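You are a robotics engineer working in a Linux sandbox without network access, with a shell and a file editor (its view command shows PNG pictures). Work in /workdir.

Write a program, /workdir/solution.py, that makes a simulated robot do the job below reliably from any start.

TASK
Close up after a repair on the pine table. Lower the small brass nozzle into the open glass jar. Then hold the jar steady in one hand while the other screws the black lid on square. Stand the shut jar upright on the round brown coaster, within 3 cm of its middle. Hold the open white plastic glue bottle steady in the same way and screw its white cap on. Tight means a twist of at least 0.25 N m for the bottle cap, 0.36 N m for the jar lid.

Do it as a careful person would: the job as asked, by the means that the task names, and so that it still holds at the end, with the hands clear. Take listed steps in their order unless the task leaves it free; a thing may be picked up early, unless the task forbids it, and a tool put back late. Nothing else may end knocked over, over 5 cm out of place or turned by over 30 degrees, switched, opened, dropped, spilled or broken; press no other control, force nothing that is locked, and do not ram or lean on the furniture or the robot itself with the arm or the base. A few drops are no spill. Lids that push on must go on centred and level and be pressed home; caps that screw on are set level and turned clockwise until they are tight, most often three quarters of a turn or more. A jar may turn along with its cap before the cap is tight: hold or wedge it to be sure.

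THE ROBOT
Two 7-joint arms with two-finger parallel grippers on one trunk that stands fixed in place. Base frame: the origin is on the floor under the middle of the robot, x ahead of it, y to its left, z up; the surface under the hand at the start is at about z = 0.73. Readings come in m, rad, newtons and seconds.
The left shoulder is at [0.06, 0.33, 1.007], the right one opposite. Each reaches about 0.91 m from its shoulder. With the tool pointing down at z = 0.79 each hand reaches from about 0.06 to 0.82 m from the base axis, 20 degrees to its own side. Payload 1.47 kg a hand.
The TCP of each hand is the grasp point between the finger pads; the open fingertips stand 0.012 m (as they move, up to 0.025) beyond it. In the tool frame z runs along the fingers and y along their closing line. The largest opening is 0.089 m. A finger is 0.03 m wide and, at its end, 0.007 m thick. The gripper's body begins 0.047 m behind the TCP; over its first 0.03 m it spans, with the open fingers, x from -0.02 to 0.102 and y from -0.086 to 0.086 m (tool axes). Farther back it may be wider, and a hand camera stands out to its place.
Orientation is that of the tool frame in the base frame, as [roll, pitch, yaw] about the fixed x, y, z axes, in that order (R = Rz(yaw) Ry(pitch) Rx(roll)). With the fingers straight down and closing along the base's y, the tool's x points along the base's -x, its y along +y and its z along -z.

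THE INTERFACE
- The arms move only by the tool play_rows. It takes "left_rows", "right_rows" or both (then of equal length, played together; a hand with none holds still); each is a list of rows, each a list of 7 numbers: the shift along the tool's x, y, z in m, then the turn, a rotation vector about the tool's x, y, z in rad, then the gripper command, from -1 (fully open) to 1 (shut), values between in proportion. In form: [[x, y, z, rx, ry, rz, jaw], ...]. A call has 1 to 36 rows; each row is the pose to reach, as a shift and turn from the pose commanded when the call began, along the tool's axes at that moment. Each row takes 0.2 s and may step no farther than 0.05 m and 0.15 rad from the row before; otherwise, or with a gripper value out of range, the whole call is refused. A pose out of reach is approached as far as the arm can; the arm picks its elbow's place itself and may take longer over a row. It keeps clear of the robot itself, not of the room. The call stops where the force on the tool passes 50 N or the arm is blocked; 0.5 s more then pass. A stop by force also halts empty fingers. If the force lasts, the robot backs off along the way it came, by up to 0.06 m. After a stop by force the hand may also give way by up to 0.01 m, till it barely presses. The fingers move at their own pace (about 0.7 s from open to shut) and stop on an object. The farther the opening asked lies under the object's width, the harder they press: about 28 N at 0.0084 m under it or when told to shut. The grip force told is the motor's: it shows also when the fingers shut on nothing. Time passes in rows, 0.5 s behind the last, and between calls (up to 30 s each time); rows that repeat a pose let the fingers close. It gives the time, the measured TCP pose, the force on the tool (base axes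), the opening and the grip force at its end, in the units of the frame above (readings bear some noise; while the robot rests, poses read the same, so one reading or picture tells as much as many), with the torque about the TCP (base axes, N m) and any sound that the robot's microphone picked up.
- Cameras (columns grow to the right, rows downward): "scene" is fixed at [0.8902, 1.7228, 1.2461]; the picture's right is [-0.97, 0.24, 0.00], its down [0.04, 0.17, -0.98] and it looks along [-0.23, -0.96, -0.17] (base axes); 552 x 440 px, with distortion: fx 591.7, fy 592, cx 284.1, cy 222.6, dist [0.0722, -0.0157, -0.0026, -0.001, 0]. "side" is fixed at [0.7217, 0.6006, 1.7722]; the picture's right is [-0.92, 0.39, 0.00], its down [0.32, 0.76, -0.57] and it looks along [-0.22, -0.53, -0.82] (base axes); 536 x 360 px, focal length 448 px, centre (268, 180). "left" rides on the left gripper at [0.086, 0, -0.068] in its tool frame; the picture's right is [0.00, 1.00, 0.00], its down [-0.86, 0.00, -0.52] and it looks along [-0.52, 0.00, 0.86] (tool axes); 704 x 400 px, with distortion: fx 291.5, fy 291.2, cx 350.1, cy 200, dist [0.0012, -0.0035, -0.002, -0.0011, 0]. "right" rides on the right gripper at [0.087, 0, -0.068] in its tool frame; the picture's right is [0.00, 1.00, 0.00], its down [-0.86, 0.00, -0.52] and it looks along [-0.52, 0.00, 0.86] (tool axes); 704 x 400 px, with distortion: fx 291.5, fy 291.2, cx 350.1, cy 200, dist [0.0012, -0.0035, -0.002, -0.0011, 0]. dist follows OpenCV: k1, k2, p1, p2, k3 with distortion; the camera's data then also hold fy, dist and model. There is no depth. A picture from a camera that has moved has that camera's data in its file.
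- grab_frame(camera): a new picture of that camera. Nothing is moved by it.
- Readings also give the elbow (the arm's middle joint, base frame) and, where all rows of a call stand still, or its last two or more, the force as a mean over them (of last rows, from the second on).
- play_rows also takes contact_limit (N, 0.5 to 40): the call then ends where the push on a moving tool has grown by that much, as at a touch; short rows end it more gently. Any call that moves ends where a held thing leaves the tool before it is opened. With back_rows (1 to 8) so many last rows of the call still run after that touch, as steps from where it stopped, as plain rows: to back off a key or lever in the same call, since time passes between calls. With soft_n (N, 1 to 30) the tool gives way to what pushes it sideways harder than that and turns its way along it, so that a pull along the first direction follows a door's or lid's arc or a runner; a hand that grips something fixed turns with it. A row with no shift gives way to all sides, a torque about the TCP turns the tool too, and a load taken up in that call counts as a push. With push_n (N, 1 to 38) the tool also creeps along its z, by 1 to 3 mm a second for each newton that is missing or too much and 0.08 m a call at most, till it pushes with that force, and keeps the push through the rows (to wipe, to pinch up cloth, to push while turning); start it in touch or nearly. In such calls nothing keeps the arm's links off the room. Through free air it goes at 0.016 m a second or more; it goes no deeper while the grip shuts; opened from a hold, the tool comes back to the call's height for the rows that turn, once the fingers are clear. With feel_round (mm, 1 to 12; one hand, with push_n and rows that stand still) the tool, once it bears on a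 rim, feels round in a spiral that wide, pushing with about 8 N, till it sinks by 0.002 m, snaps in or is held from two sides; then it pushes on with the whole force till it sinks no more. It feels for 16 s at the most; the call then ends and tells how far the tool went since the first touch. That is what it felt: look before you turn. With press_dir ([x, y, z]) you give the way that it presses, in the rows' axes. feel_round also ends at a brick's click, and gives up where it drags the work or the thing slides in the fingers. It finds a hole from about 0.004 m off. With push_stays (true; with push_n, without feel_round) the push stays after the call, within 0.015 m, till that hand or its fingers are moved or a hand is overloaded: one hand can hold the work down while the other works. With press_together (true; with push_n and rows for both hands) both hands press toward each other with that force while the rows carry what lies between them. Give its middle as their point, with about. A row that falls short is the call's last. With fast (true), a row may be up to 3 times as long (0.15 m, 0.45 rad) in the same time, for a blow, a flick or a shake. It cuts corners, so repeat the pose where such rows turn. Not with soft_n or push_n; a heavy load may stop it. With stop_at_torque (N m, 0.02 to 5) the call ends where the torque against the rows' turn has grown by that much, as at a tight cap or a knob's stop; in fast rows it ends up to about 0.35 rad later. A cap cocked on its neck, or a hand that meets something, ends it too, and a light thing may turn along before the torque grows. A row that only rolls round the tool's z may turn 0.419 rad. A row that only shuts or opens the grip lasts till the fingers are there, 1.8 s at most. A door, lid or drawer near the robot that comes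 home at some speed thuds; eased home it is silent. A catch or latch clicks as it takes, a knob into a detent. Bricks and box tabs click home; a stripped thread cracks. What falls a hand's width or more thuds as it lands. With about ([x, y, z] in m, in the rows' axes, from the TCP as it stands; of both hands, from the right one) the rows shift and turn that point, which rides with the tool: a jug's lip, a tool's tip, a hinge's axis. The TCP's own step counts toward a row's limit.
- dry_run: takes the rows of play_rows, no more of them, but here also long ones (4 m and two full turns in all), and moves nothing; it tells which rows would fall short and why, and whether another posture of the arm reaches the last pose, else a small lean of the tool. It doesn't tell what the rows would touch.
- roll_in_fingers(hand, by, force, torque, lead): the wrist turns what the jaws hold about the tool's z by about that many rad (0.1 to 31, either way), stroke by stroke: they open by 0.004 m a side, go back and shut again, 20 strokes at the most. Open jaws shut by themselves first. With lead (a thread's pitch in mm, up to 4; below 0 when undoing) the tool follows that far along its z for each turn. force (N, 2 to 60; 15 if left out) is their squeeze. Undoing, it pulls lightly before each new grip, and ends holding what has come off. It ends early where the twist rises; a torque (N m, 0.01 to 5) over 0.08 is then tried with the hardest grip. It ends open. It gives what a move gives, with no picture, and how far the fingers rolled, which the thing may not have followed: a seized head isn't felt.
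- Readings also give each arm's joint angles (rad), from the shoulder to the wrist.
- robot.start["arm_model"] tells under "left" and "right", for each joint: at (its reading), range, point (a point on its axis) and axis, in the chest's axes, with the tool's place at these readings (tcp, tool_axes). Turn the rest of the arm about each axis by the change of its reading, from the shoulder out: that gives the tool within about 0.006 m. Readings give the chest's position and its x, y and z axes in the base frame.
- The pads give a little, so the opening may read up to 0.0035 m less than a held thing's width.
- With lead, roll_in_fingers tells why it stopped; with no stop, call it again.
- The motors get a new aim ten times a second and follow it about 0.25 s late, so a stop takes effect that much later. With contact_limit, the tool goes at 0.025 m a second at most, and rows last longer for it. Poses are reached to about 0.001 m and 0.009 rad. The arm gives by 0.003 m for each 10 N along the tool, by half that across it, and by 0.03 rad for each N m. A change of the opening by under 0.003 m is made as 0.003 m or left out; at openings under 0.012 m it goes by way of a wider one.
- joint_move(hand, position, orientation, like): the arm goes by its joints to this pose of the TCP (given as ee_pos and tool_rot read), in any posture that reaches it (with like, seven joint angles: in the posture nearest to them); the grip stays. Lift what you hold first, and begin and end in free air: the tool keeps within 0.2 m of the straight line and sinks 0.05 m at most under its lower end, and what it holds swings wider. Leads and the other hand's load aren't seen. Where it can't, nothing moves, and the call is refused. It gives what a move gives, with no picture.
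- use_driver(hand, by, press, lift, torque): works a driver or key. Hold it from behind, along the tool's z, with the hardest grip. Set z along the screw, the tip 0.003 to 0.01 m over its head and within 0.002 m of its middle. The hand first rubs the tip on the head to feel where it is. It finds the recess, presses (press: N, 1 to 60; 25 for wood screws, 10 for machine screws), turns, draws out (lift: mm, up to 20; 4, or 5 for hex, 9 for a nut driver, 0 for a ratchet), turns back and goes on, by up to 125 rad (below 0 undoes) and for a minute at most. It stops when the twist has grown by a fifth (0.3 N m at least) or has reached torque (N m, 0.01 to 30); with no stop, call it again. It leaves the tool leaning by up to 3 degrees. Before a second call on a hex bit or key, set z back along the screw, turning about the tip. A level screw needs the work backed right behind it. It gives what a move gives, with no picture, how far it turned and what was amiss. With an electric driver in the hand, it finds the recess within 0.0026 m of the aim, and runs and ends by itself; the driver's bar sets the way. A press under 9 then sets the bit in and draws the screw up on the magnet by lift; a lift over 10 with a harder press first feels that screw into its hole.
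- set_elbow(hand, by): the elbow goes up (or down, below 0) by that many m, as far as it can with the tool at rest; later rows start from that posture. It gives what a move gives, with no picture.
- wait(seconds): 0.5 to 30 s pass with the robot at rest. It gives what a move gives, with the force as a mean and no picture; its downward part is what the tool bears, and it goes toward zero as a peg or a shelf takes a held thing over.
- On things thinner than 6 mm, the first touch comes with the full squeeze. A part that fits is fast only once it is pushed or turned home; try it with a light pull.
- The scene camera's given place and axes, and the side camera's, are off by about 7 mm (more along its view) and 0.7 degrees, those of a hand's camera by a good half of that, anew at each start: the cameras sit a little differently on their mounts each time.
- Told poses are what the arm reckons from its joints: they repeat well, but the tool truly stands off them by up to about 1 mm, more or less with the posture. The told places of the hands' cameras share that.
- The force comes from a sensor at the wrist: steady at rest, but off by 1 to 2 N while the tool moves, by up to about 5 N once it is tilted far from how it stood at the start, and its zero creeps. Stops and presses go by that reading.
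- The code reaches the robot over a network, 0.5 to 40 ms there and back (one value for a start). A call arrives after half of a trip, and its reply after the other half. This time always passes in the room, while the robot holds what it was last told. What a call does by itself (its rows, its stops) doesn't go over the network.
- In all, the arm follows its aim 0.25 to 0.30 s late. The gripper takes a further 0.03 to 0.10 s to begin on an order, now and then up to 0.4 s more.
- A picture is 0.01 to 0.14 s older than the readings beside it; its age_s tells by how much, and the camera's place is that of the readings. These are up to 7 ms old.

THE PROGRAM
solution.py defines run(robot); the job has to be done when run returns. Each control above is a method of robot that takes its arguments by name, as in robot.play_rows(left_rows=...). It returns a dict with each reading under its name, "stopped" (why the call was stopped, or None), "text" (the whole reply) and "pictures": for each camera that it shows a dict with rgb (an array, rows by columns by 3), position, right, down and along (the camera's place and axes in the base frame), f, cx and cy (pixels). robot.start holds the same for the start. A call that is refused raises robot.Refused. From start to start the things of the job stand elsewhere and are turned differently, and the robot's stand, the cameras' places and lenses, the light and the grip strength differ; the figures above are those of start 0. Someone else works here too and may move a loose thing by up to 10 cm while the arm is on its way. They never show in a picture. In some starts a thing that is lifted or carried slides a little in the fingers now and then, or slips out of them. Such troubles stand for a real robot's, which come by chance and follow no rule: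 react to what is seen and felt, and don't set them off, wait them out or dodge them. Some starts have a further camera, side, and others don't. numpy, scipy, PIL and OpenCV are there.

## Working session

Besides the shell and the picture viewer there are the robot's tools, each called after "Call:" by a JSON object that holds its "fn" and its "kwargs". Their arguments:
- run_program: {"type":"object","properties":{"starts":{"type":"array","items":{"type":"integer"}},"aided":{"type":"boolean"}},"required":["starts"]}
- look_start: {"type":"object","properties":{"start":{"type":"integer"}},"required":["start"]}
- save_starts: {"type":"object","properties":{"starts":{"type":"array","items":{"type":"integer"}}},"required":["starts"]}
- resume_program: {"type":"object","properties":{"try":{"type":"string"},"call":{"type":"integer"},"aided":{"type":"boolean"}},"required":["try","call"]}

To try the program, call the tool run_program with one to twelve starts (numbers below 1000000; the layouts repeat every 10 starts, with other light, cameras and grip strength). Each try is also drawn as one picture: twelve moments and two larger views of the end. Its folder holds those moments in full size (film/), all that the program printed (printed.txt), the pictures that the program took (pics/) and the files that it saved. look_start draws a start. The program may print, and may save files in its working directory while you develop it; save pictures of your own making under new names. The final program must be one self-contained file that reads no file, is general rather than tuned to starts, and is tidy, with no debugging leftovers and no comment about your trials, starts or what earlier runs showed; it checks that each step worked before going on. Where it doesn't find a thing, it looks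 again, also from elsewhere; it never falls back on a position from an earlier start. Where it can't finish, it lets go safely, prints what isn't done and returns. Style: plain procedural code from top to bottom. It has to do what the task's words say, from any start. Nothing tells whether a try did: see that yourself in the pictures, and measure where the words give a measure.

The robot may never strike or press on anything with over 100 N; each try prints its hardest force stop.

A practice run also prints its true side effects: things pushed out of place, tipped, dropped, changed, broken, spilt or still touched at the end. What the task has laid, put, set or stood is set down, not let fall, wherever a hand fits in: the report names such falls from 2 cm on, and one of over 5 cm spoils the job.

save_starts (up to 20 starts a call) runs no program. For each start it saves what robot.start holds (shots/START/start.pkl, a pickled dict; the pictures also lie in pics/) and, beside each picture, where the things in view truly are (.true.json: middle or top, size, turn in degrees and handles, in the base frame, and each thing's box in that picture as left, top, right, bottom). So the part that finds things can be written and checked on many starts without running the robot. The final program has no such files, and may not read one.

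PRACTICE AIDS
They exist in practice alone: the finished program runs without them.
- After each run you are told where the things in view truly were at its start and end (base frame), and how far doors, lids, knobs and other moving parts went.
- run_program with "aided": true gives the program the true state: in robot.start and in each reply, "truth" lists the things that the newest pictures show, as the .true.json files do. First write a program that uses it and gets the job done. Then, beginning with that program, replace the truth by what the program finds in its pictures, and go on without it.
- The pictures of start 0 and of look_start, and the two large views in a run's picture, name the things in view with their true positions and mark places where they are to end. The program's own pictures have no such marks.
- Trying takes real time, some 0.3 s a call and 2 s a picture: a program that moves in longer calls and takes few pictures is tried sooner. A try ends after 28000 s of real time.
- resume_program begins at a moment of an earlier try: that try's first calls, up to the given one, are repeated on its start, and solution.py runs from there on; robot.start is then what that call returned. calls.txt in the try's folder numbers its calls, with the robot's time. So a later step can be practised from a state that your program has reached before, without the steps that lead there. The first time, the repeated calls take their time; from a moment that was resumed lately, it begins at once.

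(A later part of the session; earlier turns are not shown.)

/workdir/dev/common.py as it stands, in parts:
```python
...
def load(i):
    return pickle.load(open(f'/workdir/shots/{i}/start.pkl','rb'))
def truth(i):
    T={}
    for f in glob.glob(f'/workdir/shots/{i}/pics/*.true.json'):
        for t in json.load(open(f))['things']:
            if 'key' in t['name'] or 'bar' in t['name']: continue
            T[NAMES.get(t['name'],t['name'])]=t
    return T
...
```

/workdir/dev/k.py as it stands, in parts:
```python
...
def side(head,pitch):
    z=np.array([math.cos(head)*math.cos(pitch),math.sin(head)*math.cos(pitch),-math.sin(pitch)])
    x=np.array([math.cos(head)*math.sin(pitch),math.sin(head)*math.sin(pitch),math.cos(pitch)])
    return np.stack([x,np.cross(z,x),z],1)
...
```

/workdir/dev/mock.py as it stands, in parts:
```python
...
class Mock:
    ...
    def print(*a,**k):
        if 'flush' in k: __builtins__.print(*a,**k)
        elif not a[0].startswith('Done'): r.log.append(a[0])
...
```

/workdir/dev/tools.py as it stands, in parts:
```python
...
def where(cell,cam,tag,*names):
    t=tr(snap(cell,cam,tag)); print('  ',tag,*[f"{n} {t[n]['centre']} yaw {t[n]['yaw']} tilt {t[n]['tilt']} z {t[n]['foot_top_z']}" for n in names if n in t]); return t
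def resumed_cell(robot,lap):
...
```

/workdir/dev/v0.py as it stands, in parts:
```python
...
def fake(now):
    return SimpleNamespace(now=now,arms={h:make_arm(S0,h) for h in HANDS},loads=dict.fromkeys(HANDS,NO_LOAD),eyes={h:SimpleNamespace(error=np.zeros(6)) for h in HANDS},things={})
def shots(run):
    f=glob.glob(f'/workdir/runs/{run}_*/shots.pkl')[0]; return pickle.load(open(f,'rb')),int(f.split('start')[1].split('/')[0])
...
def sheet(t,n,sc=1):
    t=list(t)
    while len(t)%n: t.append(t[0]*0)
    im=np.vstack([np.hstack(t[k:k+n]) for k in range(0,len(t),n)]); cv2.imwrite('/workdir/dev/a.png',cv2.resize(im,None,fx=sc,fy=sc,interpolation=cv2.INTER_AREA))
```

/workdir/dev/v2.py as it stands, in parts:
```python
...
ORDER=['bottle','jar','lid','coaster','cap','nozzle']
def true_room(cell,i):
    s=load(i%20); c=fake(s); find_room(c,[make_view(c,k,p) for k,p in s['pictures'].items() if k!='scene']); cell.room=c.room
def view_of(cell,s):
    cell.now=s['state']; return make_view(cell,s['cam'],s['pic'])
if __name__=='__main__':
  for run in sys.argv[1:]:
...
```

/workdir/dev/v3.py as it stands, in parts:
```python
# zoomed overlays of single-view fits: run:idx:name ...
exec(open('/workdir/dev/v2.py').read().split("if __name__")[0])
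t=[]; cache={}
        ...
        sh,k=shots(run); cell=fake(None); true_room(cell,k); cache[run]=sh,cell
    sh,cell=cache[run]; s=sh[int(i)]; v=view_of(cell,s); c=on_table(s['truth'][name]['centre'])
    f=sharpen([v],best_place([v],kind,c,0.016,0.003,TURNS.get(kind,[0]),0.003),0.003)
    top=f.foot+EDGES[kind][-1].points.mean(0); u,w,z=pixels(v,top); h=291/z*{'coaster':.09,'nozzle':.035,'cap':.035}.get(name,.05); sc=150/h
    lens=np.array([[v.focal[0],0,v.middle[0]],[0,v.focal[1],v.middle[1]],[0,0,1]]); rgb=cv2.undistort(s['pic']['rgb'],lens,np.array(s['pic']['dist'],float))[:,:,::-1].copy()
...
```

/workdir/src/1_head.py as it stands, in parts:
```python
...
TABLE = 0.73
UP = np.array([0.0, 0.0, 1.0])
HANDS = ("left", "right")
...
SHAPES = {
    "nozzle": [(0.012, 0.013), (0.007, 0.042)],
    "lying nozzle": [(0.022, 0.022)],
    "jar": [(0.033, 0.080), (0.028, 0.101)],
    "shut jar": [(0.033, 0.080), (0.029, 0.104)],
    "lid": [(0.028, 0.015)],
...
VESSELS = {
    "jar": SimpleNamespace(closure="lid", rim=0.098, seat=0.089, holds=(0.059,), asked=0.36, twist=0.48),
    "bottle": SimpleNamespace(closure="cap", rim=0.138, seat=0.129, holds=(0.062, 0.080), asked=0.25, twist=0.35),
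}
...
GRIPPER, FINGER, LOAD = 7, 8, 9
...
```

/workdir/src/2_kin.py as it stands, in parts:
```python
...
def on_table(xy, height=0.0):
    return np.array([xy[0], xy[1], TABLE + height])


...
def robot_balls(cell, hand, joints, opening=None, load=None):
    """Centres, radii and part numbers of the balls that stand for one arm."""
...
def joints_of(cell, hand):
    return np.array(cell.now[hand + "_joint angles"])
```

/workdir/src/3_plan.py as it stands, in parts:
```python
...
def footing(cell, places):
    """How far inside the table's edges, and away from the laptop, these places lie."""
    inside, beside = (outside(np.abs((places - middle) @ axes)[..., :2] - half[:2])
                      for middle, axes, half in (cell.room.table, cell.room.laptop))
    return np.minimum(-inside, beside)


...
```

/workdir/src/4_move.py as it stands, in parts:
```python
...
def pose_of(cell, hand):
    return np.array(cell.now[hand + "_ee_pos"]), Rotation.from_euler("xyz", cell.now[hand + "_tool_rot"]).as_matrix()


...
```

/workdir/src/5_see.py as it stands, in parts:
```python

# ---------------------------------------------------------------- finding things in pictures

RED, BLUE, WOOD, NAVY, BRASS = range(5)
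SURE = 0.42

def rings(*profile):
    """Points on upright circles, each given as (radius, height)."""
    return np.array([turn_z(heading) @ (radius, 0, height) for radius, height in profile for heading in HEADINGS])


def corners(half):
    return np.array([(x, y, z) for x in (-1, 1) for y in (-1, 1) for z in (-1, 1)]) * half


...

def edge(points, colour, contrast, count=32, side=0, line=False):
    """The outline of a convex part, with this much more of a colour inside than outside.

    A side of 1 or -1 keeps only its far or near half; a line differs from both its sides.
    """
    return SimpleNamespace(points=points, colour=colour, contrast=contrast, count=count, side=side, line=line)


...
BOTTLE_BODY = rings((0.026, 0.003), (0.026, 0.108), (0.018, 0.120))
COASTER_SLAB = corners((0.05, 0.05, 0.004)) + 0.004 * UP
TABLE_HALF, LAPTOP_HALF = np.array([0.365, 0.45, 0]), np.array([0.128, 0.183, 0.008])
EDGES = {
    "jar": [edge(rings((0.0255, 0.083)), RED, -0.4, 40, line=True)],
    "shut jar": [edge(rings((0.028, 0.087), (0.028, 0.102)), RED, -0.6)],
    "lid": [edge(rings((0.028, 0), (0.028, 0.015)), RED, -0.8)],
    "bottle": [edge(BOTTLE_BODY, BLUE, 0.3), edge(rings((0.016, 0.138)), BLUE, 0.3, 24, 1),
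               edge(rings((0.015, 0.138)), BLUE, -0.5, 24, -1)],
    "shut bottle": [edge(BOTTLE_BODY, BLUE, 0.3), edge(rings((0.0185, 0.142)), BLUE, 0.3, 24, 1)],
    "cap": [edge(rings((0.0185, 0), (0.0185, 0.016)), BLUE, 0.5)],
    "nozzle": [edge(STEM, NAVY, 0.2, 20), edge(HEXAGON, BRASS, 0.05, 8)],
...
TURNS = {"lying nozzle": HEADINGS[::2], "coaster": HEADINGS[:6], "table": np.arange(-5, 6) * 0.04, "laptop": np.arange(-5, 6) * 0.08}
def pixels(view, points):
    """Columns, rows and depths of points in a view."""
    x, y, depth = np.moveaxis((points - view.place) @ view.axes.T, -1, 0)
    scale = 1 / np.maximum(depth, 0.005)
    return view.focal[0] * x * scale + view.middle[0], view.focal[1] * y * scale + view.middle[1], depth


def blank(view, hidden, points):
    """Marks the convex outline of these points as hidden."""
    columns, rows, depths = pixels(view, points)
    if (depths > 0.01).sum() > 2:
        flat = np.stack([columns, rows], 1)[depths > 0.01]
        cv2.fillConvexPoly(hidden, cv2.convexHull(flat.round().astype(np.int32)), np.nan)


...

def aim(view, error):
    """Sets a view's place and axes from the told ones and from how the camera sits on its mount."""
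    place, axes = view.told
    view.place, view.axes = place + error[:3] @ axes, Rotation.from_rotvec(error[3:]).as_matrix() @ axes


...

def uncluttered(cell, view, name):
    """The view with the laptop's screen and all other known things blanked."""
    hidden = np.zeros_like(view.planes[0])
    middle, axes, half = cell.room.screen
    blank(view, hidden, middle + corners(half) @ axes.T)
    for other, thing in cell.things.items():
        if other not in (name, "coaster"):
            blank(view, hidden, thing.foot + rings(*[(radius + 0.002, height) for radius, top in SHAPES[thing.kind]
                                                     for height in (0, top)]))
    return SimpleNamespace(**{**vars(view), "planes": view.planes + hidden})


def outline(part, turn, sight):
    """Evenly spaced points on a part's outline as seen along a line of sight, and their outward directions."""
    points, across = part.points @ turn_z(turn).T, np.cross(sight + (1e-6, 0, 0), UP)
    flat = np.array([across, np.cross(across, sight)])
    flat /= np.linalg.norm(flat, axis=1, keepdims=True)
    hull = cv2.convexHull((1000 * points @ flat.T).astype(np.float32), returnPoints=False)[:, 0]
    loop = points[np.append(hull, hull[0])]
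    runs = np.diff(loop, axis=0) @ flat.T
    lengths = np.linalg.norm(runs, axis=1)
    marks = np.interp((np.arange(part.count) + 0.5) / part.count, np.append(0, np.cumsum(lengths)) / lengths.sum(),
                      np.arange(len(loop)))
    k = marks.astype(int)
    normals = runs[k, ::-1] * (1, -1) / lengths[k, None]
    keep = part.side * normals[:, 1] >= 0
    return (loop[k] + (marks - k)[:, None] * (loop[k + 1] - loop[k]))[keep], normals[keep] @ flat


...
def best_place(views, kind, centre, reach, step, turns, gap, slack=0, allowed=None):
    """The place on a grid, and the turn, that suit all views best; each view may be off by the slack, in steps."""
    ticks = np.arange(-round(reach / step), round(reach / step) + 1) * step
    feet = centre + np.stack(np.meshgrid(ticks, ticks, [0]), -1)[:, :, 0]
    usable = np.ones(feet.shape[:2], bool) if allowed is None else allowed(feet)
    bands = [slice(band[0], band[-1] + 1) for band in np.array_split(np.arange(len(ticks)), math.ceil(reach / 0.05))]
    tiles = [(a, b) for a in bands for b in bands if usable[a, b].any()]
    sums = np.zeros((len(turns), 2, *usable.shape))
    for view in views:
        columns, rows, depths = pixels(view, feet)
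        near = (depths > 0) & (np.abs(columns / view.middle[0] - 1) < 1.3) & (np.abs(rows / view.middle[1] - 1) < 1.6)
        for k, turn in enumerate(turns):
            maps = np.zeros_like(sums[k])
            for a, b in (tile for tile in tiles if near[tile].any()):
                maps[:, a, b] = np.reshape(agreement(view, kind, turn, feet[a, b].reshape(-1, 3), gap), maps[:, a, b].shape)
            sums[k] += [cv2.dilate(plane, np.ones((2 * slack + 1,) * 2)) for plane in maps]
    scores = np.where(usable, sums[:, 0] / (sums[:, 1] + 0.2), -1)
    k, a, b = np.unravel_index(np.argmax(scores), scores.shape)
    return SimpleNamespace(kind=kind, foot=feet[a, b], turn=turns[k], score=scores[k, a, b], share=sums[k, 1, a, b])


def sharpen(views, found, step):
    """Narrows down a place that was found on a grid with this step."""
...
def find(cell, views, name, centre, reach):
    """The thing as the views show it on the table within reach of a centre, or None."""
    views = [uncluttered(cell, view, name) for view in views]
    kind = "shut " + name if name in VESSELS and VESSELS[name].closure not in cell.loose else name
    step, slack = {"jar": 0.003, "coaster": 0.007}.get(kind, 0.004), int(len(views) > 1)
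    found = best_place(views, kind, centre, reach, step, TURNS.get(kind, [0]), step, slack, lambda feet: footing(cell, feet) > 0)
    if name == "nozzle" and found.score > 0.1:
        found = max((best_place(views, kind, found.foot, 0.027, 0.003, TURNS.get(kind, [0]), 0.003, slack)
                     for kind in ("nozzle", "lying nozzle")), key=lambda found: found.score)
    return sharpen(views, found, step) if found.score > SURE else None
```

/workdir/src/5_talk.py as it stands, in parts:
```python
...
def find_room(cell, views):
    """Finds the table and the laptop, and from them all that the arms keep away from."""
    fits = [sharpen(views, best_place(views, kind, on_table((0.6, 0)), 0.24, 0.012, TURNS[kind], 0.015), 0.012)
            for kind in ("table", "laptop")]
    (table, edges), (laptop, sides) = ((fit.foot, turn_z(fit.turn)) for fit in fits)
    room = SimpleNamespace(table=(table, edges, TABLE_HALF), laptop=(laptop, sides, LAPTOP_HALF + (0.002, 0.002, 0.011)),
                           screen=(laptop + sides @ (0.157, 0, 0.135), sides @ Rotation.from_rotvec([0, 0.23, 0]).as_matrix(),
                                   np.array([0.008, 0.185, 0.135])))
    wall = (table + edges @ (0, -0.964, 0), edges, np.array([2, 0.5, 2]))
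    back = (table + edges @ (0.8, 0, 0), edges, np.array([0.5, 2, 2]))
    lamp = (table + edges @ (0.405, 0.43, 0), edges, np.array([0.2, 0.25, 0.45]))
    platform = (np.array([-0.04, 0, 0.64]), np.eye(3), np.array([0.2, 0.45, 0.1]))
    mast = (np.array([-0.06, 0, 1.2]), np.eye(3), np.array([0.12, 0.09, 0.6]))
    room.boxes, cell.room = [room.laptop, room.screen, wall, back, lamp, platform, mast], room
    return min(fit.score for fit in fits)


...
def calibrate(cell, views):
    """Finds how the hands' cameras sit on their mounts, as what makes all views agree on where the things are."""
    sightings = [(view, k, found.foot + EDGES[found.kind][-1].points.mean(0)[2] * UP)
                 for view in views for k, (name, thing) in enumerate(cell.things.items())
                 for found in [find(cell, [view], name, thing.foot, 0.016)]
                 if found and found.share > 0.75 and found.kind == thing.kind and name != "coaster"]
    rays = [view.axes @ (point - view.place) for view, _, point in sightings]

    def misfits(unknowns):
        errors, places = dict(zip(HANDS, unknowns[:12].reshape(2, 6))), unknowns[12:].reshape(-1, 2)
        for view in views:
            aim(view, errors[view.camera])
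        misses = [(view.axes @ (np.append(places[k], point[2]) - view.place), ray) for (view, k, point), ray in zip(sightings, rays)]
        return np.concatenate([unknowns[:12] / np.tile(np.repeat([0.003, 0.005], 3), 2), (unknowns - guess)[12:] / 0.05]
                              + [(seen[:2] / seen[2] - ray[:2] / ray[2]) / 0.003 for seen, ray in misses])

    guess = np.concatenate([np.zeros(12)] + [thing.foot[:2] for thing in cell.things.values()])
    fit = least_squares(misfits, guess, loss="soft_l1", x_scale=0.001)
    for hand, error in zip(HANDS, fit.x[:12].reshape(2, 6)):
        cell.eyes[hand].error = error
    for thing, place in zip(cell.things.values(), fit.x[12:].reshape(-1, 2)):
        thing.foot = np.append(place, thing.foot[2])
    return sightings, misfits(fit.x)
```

View /workdir/dev/a.png

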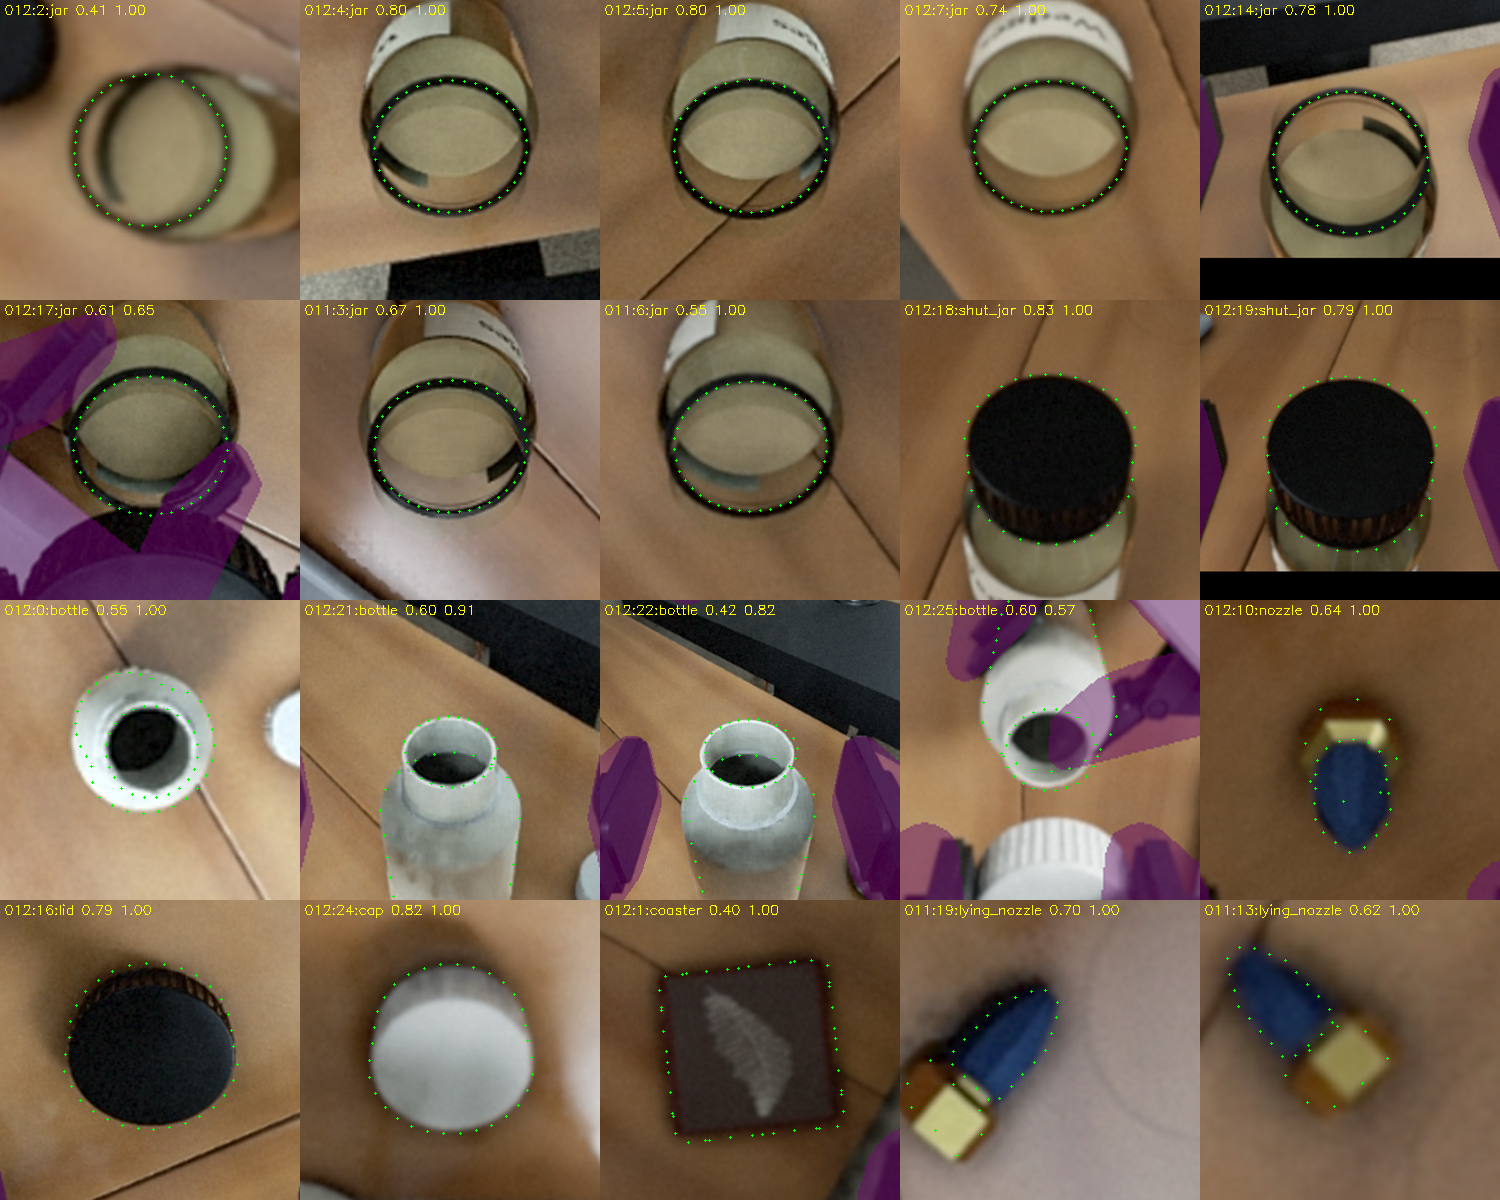

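```bash
cd /workdir; python - <<'E'
def sub(f,a,b,n=1):
    s=open(f).read(); assert s.count(a)>=1,(f,a); open(f,'w').write(s.replace(a,b) if n==0 else s.replace(a,b,n))
f='src/5_see.py'
s=open(f).read()
a=s.index('def blank('); b=s.index('def aim(')
s=s[:a]+'''def robot_parts(cell, camera):
    """The parts of the robot that a camera may see, each as balls (centres, radii)."""
    found = []
    for hand in HANDS:
        (centres,), radii, parts = robot_balls(cell, hand, joints_of(cell, hand))
        here, tool = pose_of(cell, hand)
        groups = parts + 10 * ((parts == FINGER) & ((centres - here) @ tool[:, 1] > 0))
        found += [(centres[groups == group], radii[groups == group])
                  for group in set(groups) - ({5, 6, GRIPPER} if hand == camera else set())]
    return found


def make_view(cell, camera, picture):
    """A picture free of distortion, as colour planes, with its camera's pose and with where the robot was."""
    focal, middle = (picture["f"], picture.get("fy", picture["f"])), (picture["cx"], picture["cy"])
    lens = np.array([[focal[0], 0, middle[0]], [0, focal[1], middle[1]], [0, 0, 1]])
    rgb = cv2.undistort(picture["rgb"].astype(np.float32) + 6, lens, np.array(picture.get("dist", np.zeros(5)), float))
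    red, green, blue = np.moveaxis(np.log(np.where(rgb < 5.5, np.nan, rgb)), -1, 0)
    planes = [red, blue, red - blue, np.maximum(blue - red - 0.25, 0),
              np.maximum(np.minimum(green - red + 0.22, green - blue - 0.15), 0)]
    told = np.array(picture["position"]), np.array([picture[axis] for axis in ("right", "down", "along")])
    view = SimpleNamespace(camera=camera, planes=planes, focal=focal, middle=middle, told=told, robot=robot_parts(cell, camera))
    aim(view, cell.eyes[camera].error if camera in HANDS else np.zeros(6))
    return view


'''+s[b:]
a=s.index('def uncluttered('); b=s.index('def outline(')
s=s[:a]+'''def level_of(kind):
    """The height of the edge by which a thing is best known."""
    return EDGES[kind][0].points[:, 2].mean()


def uncluttered(view, kind, clutter=()):
    """The view with blanks for the robot and for the clutter's convex parts, where they may hide this kind of thing."""
    level, hidden = TABLE + level_of(kind), np.zeros_like(view.planes[0])
    balls = [(centres[:, None] + (radii[:, None, None] + 0.003) * rings((1, 0)) @ view.axes)[centres[:, 2] + radii > level]
             for centres, radii in view.robot]
    for points in balls + [points for points in clutter if points[:, 2].max() > level]:
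        columns, rows, depths = pixels(view, points.reshape(-1, 3))
        if (depths > 0.01).sum() > 2:
            flat = np.stack([columns, rows], 1)[depths > 0.01]
            cv2.fillConvexPoly(hidden, cv2.convexHull(flat.round().astype(np.int32)), np.nan)
    return SimpleNamespace(**{**vars(view), "planes": [plane + hidden for plane in view.planes]})


'''+s[b:]
s=s.replace('''    k, a, b = np.unravel_index(np.argmax(scores), scores.shape)
    return SimpleNamespace(kind=kind, foot=feet[a, b], turn''','''    k, a, b = np.unravel_index(np.argmax(scores), scores.shape)
    crest = np.maximum(0, scores[k] - scores[k, a, b] + 0.08) * (np.linalg.norm(feet - feet[a, b], axis=2) < 7.5 * step)
    return SimpleNamespace(kind=kind, foot=np.tensordot(crest, feet) / crest.sum(), turn''')
s=s.replace('''    views = [uncluttered(cell, view, name) for view in views]
    kind = "shut " + name if name in VESSELS and VESSELS[name].closure not in cell.loose else name
''','''    kind = "shut " + name if name in VESSELS and VESSELS[name].closure not in cell.loose else name
    middle, axes, half = cell.room.screen
    clutter = [thing.foot + rings(*[(radius + 0.002, height) for radius, top in SHAPES[thing.kind] for height in (0, top)])
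               for other, thing in cell.things.items() if other not in (name, "coaster")]
    views = [uncluttered(view, kind, clutter + [middle + corners(half) @ axes.T]) for view in views]
''')
s=s.replace('''    "bottle": [edge(BOTTLE_BODY, BLUE, 0.3), edge(rings((0.016, 0.138)), BLUE, 0.3, 24, 1),
               edge(rings((0.015, 0.138)), BLUE, -0.5, 24, -1)],
    "shut bottle": [edge(BOTTLE_BODY, BLUE, 0.3), edge(rings((0.0185, 0.142)), BLUE, 0.3, 24, 1)],''','''    "bottle": [edge(rings((0.016, 0.138)), BLUE, 0.3, 24, 1), edge(rings((0.015, 0.138)), BLUE, -0.5, 24, -1),
               edge(BOTTLE_BODY, BLUE, 0.3)],
    "shut bottle": [edge(rings((0.0185, 0.142)), BLUE, 0.3, 24, 1), edge(BOTTLE_BODY, BLUE, 0.3)],''')
s=s.replace('corners((0.05, 0.05, 0.004))','corners((0.048, 0.048, 0.004))')
open(f,'w').write(s)
sub('src/5_talk.py','EDGES[found.kind][-1].points.mean(0)[2]','level_of(found.kind)')
sub('src/5_talk.py','''    fits = [sharpen(views, best_place''','''    views = [uncluttered(view, "table") for view in views]
    fits = [sharpen(views, best_place''')
sub('dev/v3.py','v=view_of(cell,s);','v=uncluttered(view_of(cell,s),kind);')
sub('dev/v3.py','EDGES[kind][-1]','EDGES[kind][0]')
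E
cat > dev/v4.py <<'E'
# with true places: solve camera errors per run and heights per kind; show residuals
exec(open('/workdir/dev/v2.py').read().split("if __name__")[0])
exec(sys.argv[2] if len(sys.argv)>2 else '')
obs=[]; runs=sys.argv[1].split(',')
for r,run in enumerate(runs):
    sh,i=shots(run); cell=fake(None); true_room(cell,i)
    for k,s in enumerate(sh):
        if s['cam'] not in HANDS: continue
        T=s['truth']; v=view_of(cell,s)
        on={n:t for n,t in T.items() if abs(t['foot_top_z'][0]-0.73)<0.003 and t['tilt']<5 and n in s.get('seen',T)}
        cell.loose=[n for n in ORDER if n in on or n in s['held'].values()]
        cell.things={n:SimpleNamespace(kind=n,foot=on_table(t['centre'])) for n,t in on.items()}
        for n in on:
            if n=='coaster': continue
            f=find(cell,[v],n,cell.things[n].foot,0.016)
            if f and f.share>(0.6 if n==s['tag'] else 0.9):
                p=f.foot+level_of(f.kind)*UP; obs.append((r,k,s['tag'],v,f,v.axes@(p-v.place),cell.things[n].foot))
kinds=sorted({o[4].kind for o in obs})
def res(x,m=False):
    E=x[:12*len(runs)].reshape(-1,2,6); H=x[12*len(runs):]; out=[]
    for r,k,tag,v,f,ray,true in obs:
        aim(v,E[r,HANDS.index(v.camera)]); d=ray@v.axes; z=TABLE+level_of(f.kind)+H[kinds.index(f.kind)]
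        p=v.place+d*(z-v.place[2])/d[2]; e=(p-true)[:2]; out.append(e*1000 if m else e/(0.0005+0.003*np.linalg.norm(ray)))
    return np.array(out) if m else np.concatenate([(E/np.repeat([.003,.005],3)).ravel(),H/0.004,np.ravel(out)])
fit=least_squares(res,np.zeros(12*len(runs)+len(kinds)),loss='soft_l1',x_scale=.001); R=res(fit.x,True)
print((fit.x[:12*len(runs)].reshape(-1,6)*1000).round(1)); print(dict(zip(kinds,(fit.x[12*len(runs):]*1000).round(1).tolist())))
for kind in kinds:
    m=np.array([o[4].kind==kind for o in obs]); e=np.linalg.norm(R[m],axis=1); sc=[o[4].score for o in obs if o[4].kind==kind]
    print(kind,m.sum(),'median',np.median(e).round(2),'max',e.max().round(1),'score',np.min(sc).round(2),np.median(sc).round(2),[(runs[o[0]],o[1],o[2],r.round(1).tolist()) for o,r in zip(obs,R) if o[4].kind==kind and np.linalg.norm(r)>1.6][:8])
E
OMP_NUM_THREADS=1 python dev/v4.py 012,011,010
```

```text
[[-0.1  2.2 -1.9  3.9 -1.8 -4.5]
 [-1.9 -0.7 -6.1  2.1  5.2  2.9]
 [-3.3  0.  -4.6  3.1  1.1  0.9]
 [ 0.8 -2.   4.1  0.6  4.8 -2.4]
 [-3.1  0.4 -4.2  1.5  1.   0.9]
 [ 1.1 -2.   4.4  0.3  6.6 -2.9]]
{'bottle': 0.1, 'cap': 1.3, 'jar': -1.3, 'lid': -1.4, 'lying nozzle': 14.5, 'nozzle': 1.9, 'shut jar': 0.7}
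bottle 11 median 0.42 max 2.3 score 0.42 0.45 [('012', 0, 'survey', [0.4, 2.2]), ('012', 25, 'bottle', [1.5, -1.8])]
cap 20 median 0.68 max 1.9 score 0.68 0.76 [('012', 2, 'survey', [0.5, 1.9]), ('011', 25, 'survey', [1.8, 0.3]), ('010', 21, 'survey', [1.5, -0.9])]
jar 27 median 0.83 max 2.0 score 0.47 0.72 [('011', 5, 'calib', [-0.7, -1.5]), ('010', 3, 'calib', [-1.4, -1.4])]
lid 38 median 0.83 max 2.6 score 0.78 0.81 [('012', 8, 'calib', [-0.5, -1.7]), ('010', 3, 'calib', [-0.8, -2.5]), ('010', 23, 'survey', [-1.0, 1.4])]
lying nozzle 7 median 1.7 max 2.7 score 0.61 0.65 [('012', 5, 'calib', [-0.6, 2.1]), ('012', 7, 'calib', [0.7, -2.6]), ('010', 4, 'calib', [-1.8, -0.6]), ('010', 7, 'calib', [1.4, -0.9])]
nozzle 11 median 1.06 max 2.6 score 0.5 0.65 [('012', 2, 'survey', [2.0, -1.7]), ('012', 8, 'calib', [-2.4, 0.5]), ('011', 2, 'survey', [-0.1, 1.8]), ('011', 4, 'calib', [-0.1, 1.9]), ('010', 2, 'survey', [0.0, 1.9])]
shut jar 2 median 0.52 max 0.6 score 0.79 0.81 []
```

```bash
cd /workdir; python - <<'E'
def sub(f,a,b,n=1):
    s=open(f).read(); assert s.count(a)>=1,(f,a); open(f,'w').write(s.replace(a,b) if n==0 else s.replace(a,b,n))
f='src/5_see.py'
sub(f,'keep = part.side * normals[:, 1] >= 0','keep = part.side * normals[:, 1] > -0.2')
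sub(f,'rings((0.0255, 0.083))','rings((0.0257, 0.082))')
sub(f,'rings((0.028, 0), (0.028, 0.015))','rings((0.0277, -0.001), (0.0277, 0.014))')
E
cat > dev/v5.py <<'E'
# true score against best false score, per single view
exec(open('/workdir/dev/v2.py').read().split("if __name__")[0])
import os
def cases():
    for i in range(20):
        s=load(i); cell=fake(s); true_room(cell,i); T={**truth(i%10),**truth(i%10+10)}
        for h in HANDS: yield f's{i}{h[0]}',cell,make_view(cell,h,s['pictures'][h]),T,None
    for run in RUNS:
        sh,i=shots(run); cell=fake(None); true_room(cell,i)
        for k,s in enumerate(sh):
            if s['cam'] in HANDS and (k<11 or s['tag']!='survey' or run>'011'):
                yield f'{run}:{k}',cell,view_of(cell,s),s['truth'],s
RUNS=os.environ.get('RUNS','012,011').split(',')
CASES=list(cases())
def stats(name,false=True):
    tr,fa=[],[]
    for tag,cell,v,T,s in CASES:
        if name not in T or abs(T[name]['foot_top_z'][0]-.73)>.003 or T[name]['tilt']>5: continue
        if name in VESSELS and VESSELS[name].closure in T and T[VESSELS[name].closure]['centre'][2]>0.78 and VESSELS[name].closure not in s['held'].values(): continue
        if s and s['tag']!=name and any(s['held'].values()): continue
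        middle,axes,half=cell.room.screen; c=on_table(T[name]['centre'])
        cl=[on_table(T[n]['centre'])+rings(*[(r+.002,h) for r,top in SHAPES[n] for h in (0,top)]) for n in ORDER[:ORDER.index(name)] if n in T and n!='coaster' and abs(T[n]['foot_top_z'][0]-.73)<.003]
        u=uncluttered(v,name,cl+[middle+corners(half)@axes.T]); step={"jar": 0.003, "coaster": 0.007}.get(name, 0.004)
        f=best_place([u],name,c,0.016,step,TURNS.get(name,[0]),step)
        if f.share>0.75: tr.append((round(f.score,2),tag))
        if false:
            g=best_place([u],name,cell.room.table[0],0.45,step,TURNS.get(name,[0]),step,0,lambda p:(footing(cell,p)>0)&(np.linalg.norm(p-c,axis=-1)>(0.1 if name in('coaster','bottle') else 0.045)))
            fa.append((round(g.score,2),round(g.share,1),tag,g.foot[:2].round(2).tolist()))
    tr.sort(); fa.sort(reverse=True)
    print(name,len(tr),'true median',np.median([t[0] for t in tr]),'low',[(float(a),b) for a,b in tr[:6]])
    if false: print('    false',[(float(a),float(b),c,d) for a,b,c,d in fa[:6]],flush=True)
exec(sys.argv[1])
E
(OMP_NUM_THREADS=1 python dev/v5.py "[stats(n) for n in ('bottle','jar','lid')]" > /tmp/a.txt 2>&1 & OMP_NUM_THREADS=1 python dev/v5.py "[stats(n) for n in ('coaster','cap','nozzle')]" > /tmp/b.txt 2>&1; wait); cat /tmp/a.txt /tmp/b.txt
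```

```text
bottle 25 true median 0.44 low [(0.15, 's7l'), (0.15, 's9l'), (0.25, 's15l'), (0.27, 's17l'), (0.28, 's11r'), (0.28, 's3l')]
    false [(0.5, 0.4, '012:16', [0.35, 0.14]), (0.47, 0.2, 's8r', [0.84, -0.2]), (0.46, 0.4, '011:3', [0.27, 0.38]), (0.46, 0.4, '011:21', [0.38, -0.23]), (0.46, 0.4, '011:10', [0.34, -0.21]), (0.45, 0.9, 's2l', [0.62, 0.27])]
jar 57 true median 0.62 low [(0.29, '012:12'), (0.29, 's15r'), (0.35, '012:17'), (0.35, 's12r'), (0.36, '011:6'), (0.36, 's16r')]
    false [(0.5, 0.2, '012:16', [0.4, 0.07]), (0.44, 0.2, '012:10', [0.72, -0.26]), (0.41, 0.5, 's6r', [0.59, 0.43]), (0.38, 0.5, 's4r', [0.78, 0.18]), (0.35, 0.7, 's18r', [0.78, 0.19]), (0.34, 0.6, 's12r', [0.76, 0.18])]
lid 43 true median 0.81 low [(0.75, '012:5'), (0.76, 's19r'), (0.77, 's2r'), (0.78, '012:2'), (0.78, '012:7'), (0.78, '012:8')]
    false [(0.71, 0.5, 's7l', [0.71, 0.37]), (0.62, 0.8, '011:7', [0.82, 0.27]), (0.62, 0.3, 's2l', [0.71, 0.38]), (0.61, 0.4, '011:3', [0.8, 0.25]), (0.58, 0.3, 's18l', [0.79, 0.39]), (0.56, 0.4, 's10r', [0.71, 0.16])]
coaster 27 true median 0.73 low [(0.57, 's2r'), (0.65, 's18r'), (0.66, '012:19'), (0.66, 's17r'), (0.67, '012:2'), (0.68, 's8r')]
    false [(0.64, 0.5, 's6r', [0.82, 0.34]), (0.64, 0.5, 's16r', [0.82, 0.32]), (0.61, 0.6, 's17r', [0.88, 0.32]), (0.61, 0.4, 's13l', [0.85, -0.42]), (0.59, 0.6, 's5r', [0.78, 0.31]), (0.56, 0.7, 's3r', [0.79, 0.3])]
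cap 25 true median 0.77 low [(0.54, '011:8'), (0.57, 's10r'), (0.6, '011:4'), (0.61, 's16r'), (0.63, '012:13'), (0.67, '012:4')]
    false [(0.7, 1.0, 's11l', [0.91, 0.35]), (0.68, 0.6, 's4l', [0.79, -0.37]), (0.67, 1.0, 's16l', [0.92, 0.34]), (0.67, 1.0, 's11r', [0.47, -0.14]), (0.67, 1.0, 's10l', [0.97, 0.34]), (0.65, 1.0, 's2l', [0.9, 0.34])]
nozzle 45 true median 0.66 low [(0.34, '012:1'), (0.46, 's19r'), (0.58, 's19l'), (0.59, 's13l'), (0.59, 's5l'), (0.61, '012:7')]
    false [(0.39, 0.5, 's3r', [0.78, 0.26]), (0.33, 1.0, 's6l', [0.79, 0.31]), (0.32, 1.0, 's4l', [0.63, 0.43]), (0.29, 1.0, 's0l', [0.83, 0.36]), (0.28, 0.8, 's9l', [0.84, 0.25]), (0.28, 0.2, 's7l', [0.71, 0.35])]
```

```bash
cd /workdir; cat > dev/v6.py <<'E'
exec(open('/workdir/dev/v5.py').read().replace('exec(sys.argv[1])',''))
def show(name,tags,n=6,kind=None,size=250):
    t=[]; kind=kind or name
    for tag in tags:
        _,cell,v,T,s=next(c for c in CASES if c[0]==tag); v=uncluttered(v,kind); c=on_table(T[name]['centre'])
        f=best_place([v],kind,c,0.016,0.003,TURNS.get(kind,[0]),0.003)
        top=f.foot+{'bottle':.09}.get(name,level_of(kind))*UP; u,w,z=pixels(v,top); h=291/z*{'coaster':.09,'nozzle':.035,'cap':.035,'bottle':.08}.get(name,.05); H=size/2; sc=H/h
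        pic=s['pic'] if s else load(int(tag[1:-1]))['pictures'][v.camera]
        lens=np.array([[v.focal[0],0,v.middle[0]],[0,v.focal[1],v.middle[1]],[0,0,1]]); rgb=cv2.undistort(pic['rgb'],lens,np.array(pic['dist'],float))[:,:,::-1].copy()
        m=np.isnan(v.planes[0]); rgb[m]=rgb[m]//2+(40,0,40)
        im=cv2.warpAffine(rgb,np.array([[sc,0,H-sc*u],[0,sc,H-sc*w]]),(size,size),flags=cv2.INTER_CUBIC)
        for part in EDGES[kind]:
            p,_=outline(part,f.turn,f.foot+part.points.mean(0)-v.place)
            for a,b,d in zip(*pixels(v,f.foot+p)): cv2.circle(im,(int(round(H+sc*(a-u))),int(round(H+sc*(b-w)))),1,(0,255,0),-1)
        cv2.putText(im,f'{tag} {f.score:.2f} {f.share:.2f}',(4,14),0,.45,(0,255,255),1); t.append(im)
    sheet(t,n)
exec(sys.argv[1])
E
OMP_NUM_THREADS=1 python dev/v6.py "show('bottle','s7l s9l s15l s17l s11r s3l s0l s1l s2l s5l s6l s10l s12l s13l s16l s19l 012:22 012:25'.split())"
```

```text
(no output)
```

View /workdir/dev/a.png

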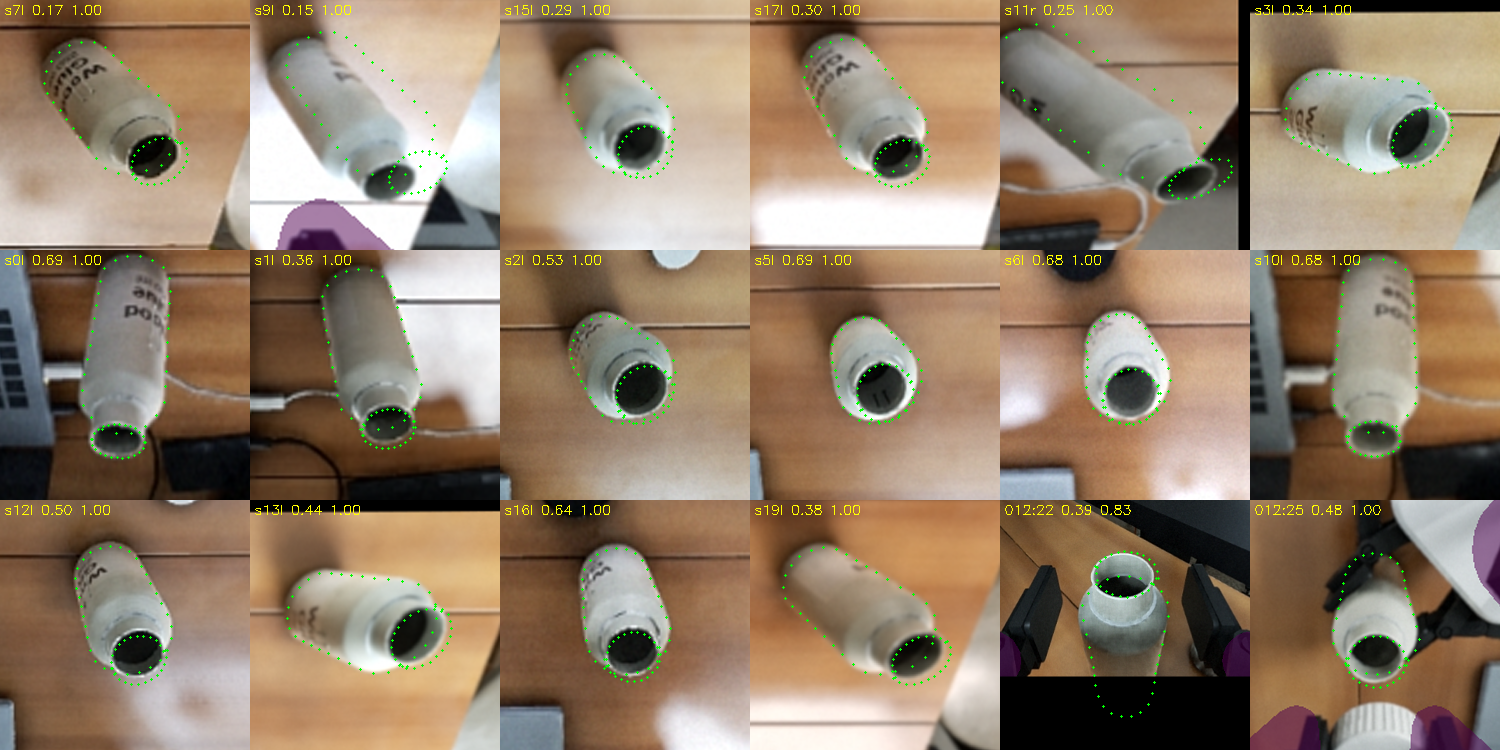

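```bash
cd /workdir; python - <<'E'
def sub(f,a,b,n=1):
    s=open(f).read(); assert s.count(a)>=1,(f,a); open(f,'w').write(s.replace(a,b) if n==0 else s.replace(a,b,n))
f='src/5_see.py'
sub(f,'keep = part.side * normals[:, 1] > -0.2','keep = (part.side[0] <= normals[:, 1]) & (normals[:, 1] <= part.side[1])')
sub(f,'count=32, side=0, line','count=32, side=ALL_ROUND, line')
sub(f,'A side of 1 or -1 keeps only its far or near half;','The side picks a stretch of it by how far it faces away from the camera;')
sub(f,'SURE = 0.42','ALL_ROUND, FAR_SIDE, NEAR_SIDE, BELOW = (-2, 2), (0.2, 2), (-2, -0.2), (-2, 0.3)\nSURE = 0.42')
s=open(f).read(); a=s.index('    "bottle": ['); b=s.index('    "cap": [')
s=s[:a]+'''    "bottle": [edge(rings((0.015, 0.138)), RED, -0.6, 32, NEAR_SIDE), edge(rings((0.015, 0.121)), RED, -0.4, 24, FAR_SIDE),
               edge(rings((0.016, 0.138)), WOOD, -0.15, 24, FAR_SIDE), edge(BOTTLE_BODY, WOOD, -0.15, 28, BELOW)],
    "shut bottle": [edge(rings((0.0185, 0.142)), WOOD, -0.15, 24, FAR_SIDE), edge(BOTTLE_BODY, WOOD, -0.15, 32, BELOW)],
'''+s[b:]
open(f,'w').write(s)
E
OMP_NUM_THREADS=1 python dev/v6.py "
show('bottle','s7l s9l s15l s17l s11r s3l s0l s1l s2l s5l s6l s10l s12l s13l s16l s19l 012:22 012:25'.split())
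for z in (.117,.121,.125):
    EDGES['bottle'][1].points=rings((0.015,z)); print(z); stats('bottle',z==.121)
for c in (-.4,-.25,-.15):
    EDGES['jar'][0].contrast=c; print(c); stats('jar',c==-.25)
"
```

```text
0.117
bottle 26 true median 0.735 low [(0.29, 's9l'), (0.32, 's11r'), (0.32, 's1r'), (0.53, 's7l'), (0.55, 's5r'), (0.57, 's10l')]
0.121
bottle 26 true median 0.74 low [(0.25, 's11r'), (0.26, 's1r'), (0.37, 's9l'), (0.53, 's7l'), (0.59, 's1l'), (0.63, 's11l')]
    false [(0.62, 1.0, 's15l', [0.29, 0.15]), (0.58, 0.7, '012:7', [0.37, 0.05]), (0.56, 1.0, '011:3', [0.33, -0.01]), (0.56, 0.7, '012:5', [0.31, 0.05]), (0.53, 0.9, '011:6', [0.4, 0.08]), (0.53, 0.7, '012:19', [0.34, -0.03])]
0.125
bottle 26 true median 0.75 low [(0.27, 's1r'), (0.31, 's11r'), (0.4, 's9l'), (0.53, 's7l'), (0.58, 's1l'), (0.63, 's11l')]
-0.4
jar 57 true median 0.62 low [(0.29, '012:12'), (0.29, 's15r'), (0.35, '012:17'), (0.35, 's12r'), (0.36, '011:6'), (0.36, 's16r')]
-0.25
jar 57 true median 0.64 low [(0.28, 's15r'), (0.29, '012:12'), (0.35, '011:6'), (0.35, '012:17'), (0.36, 's12r'), (0.37, 's18r')]
    false [(0.53, 0.2, '012:16', [0.4, 0.07]), (0.49, 0.2, '012:10', [0.72, -0.26]), (0.46, 0.5, 's6r', [0.59, 0.43]), (0.44, 0.5, 's4r', [0.78, 0.18]), (0.41, 0.7, 's18r', [0.78, 0.19]), (0.39, 0.6, 's12r', [0.76, 0.18])]
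-0.15
jar 57 true median 0.65 low [(0.27, 's15r'), (0.28, '012:12'), (0.34, '011:6'), (0.35, '012:17'), (0.35, 's18r'), (0.36, 's12r')]
```

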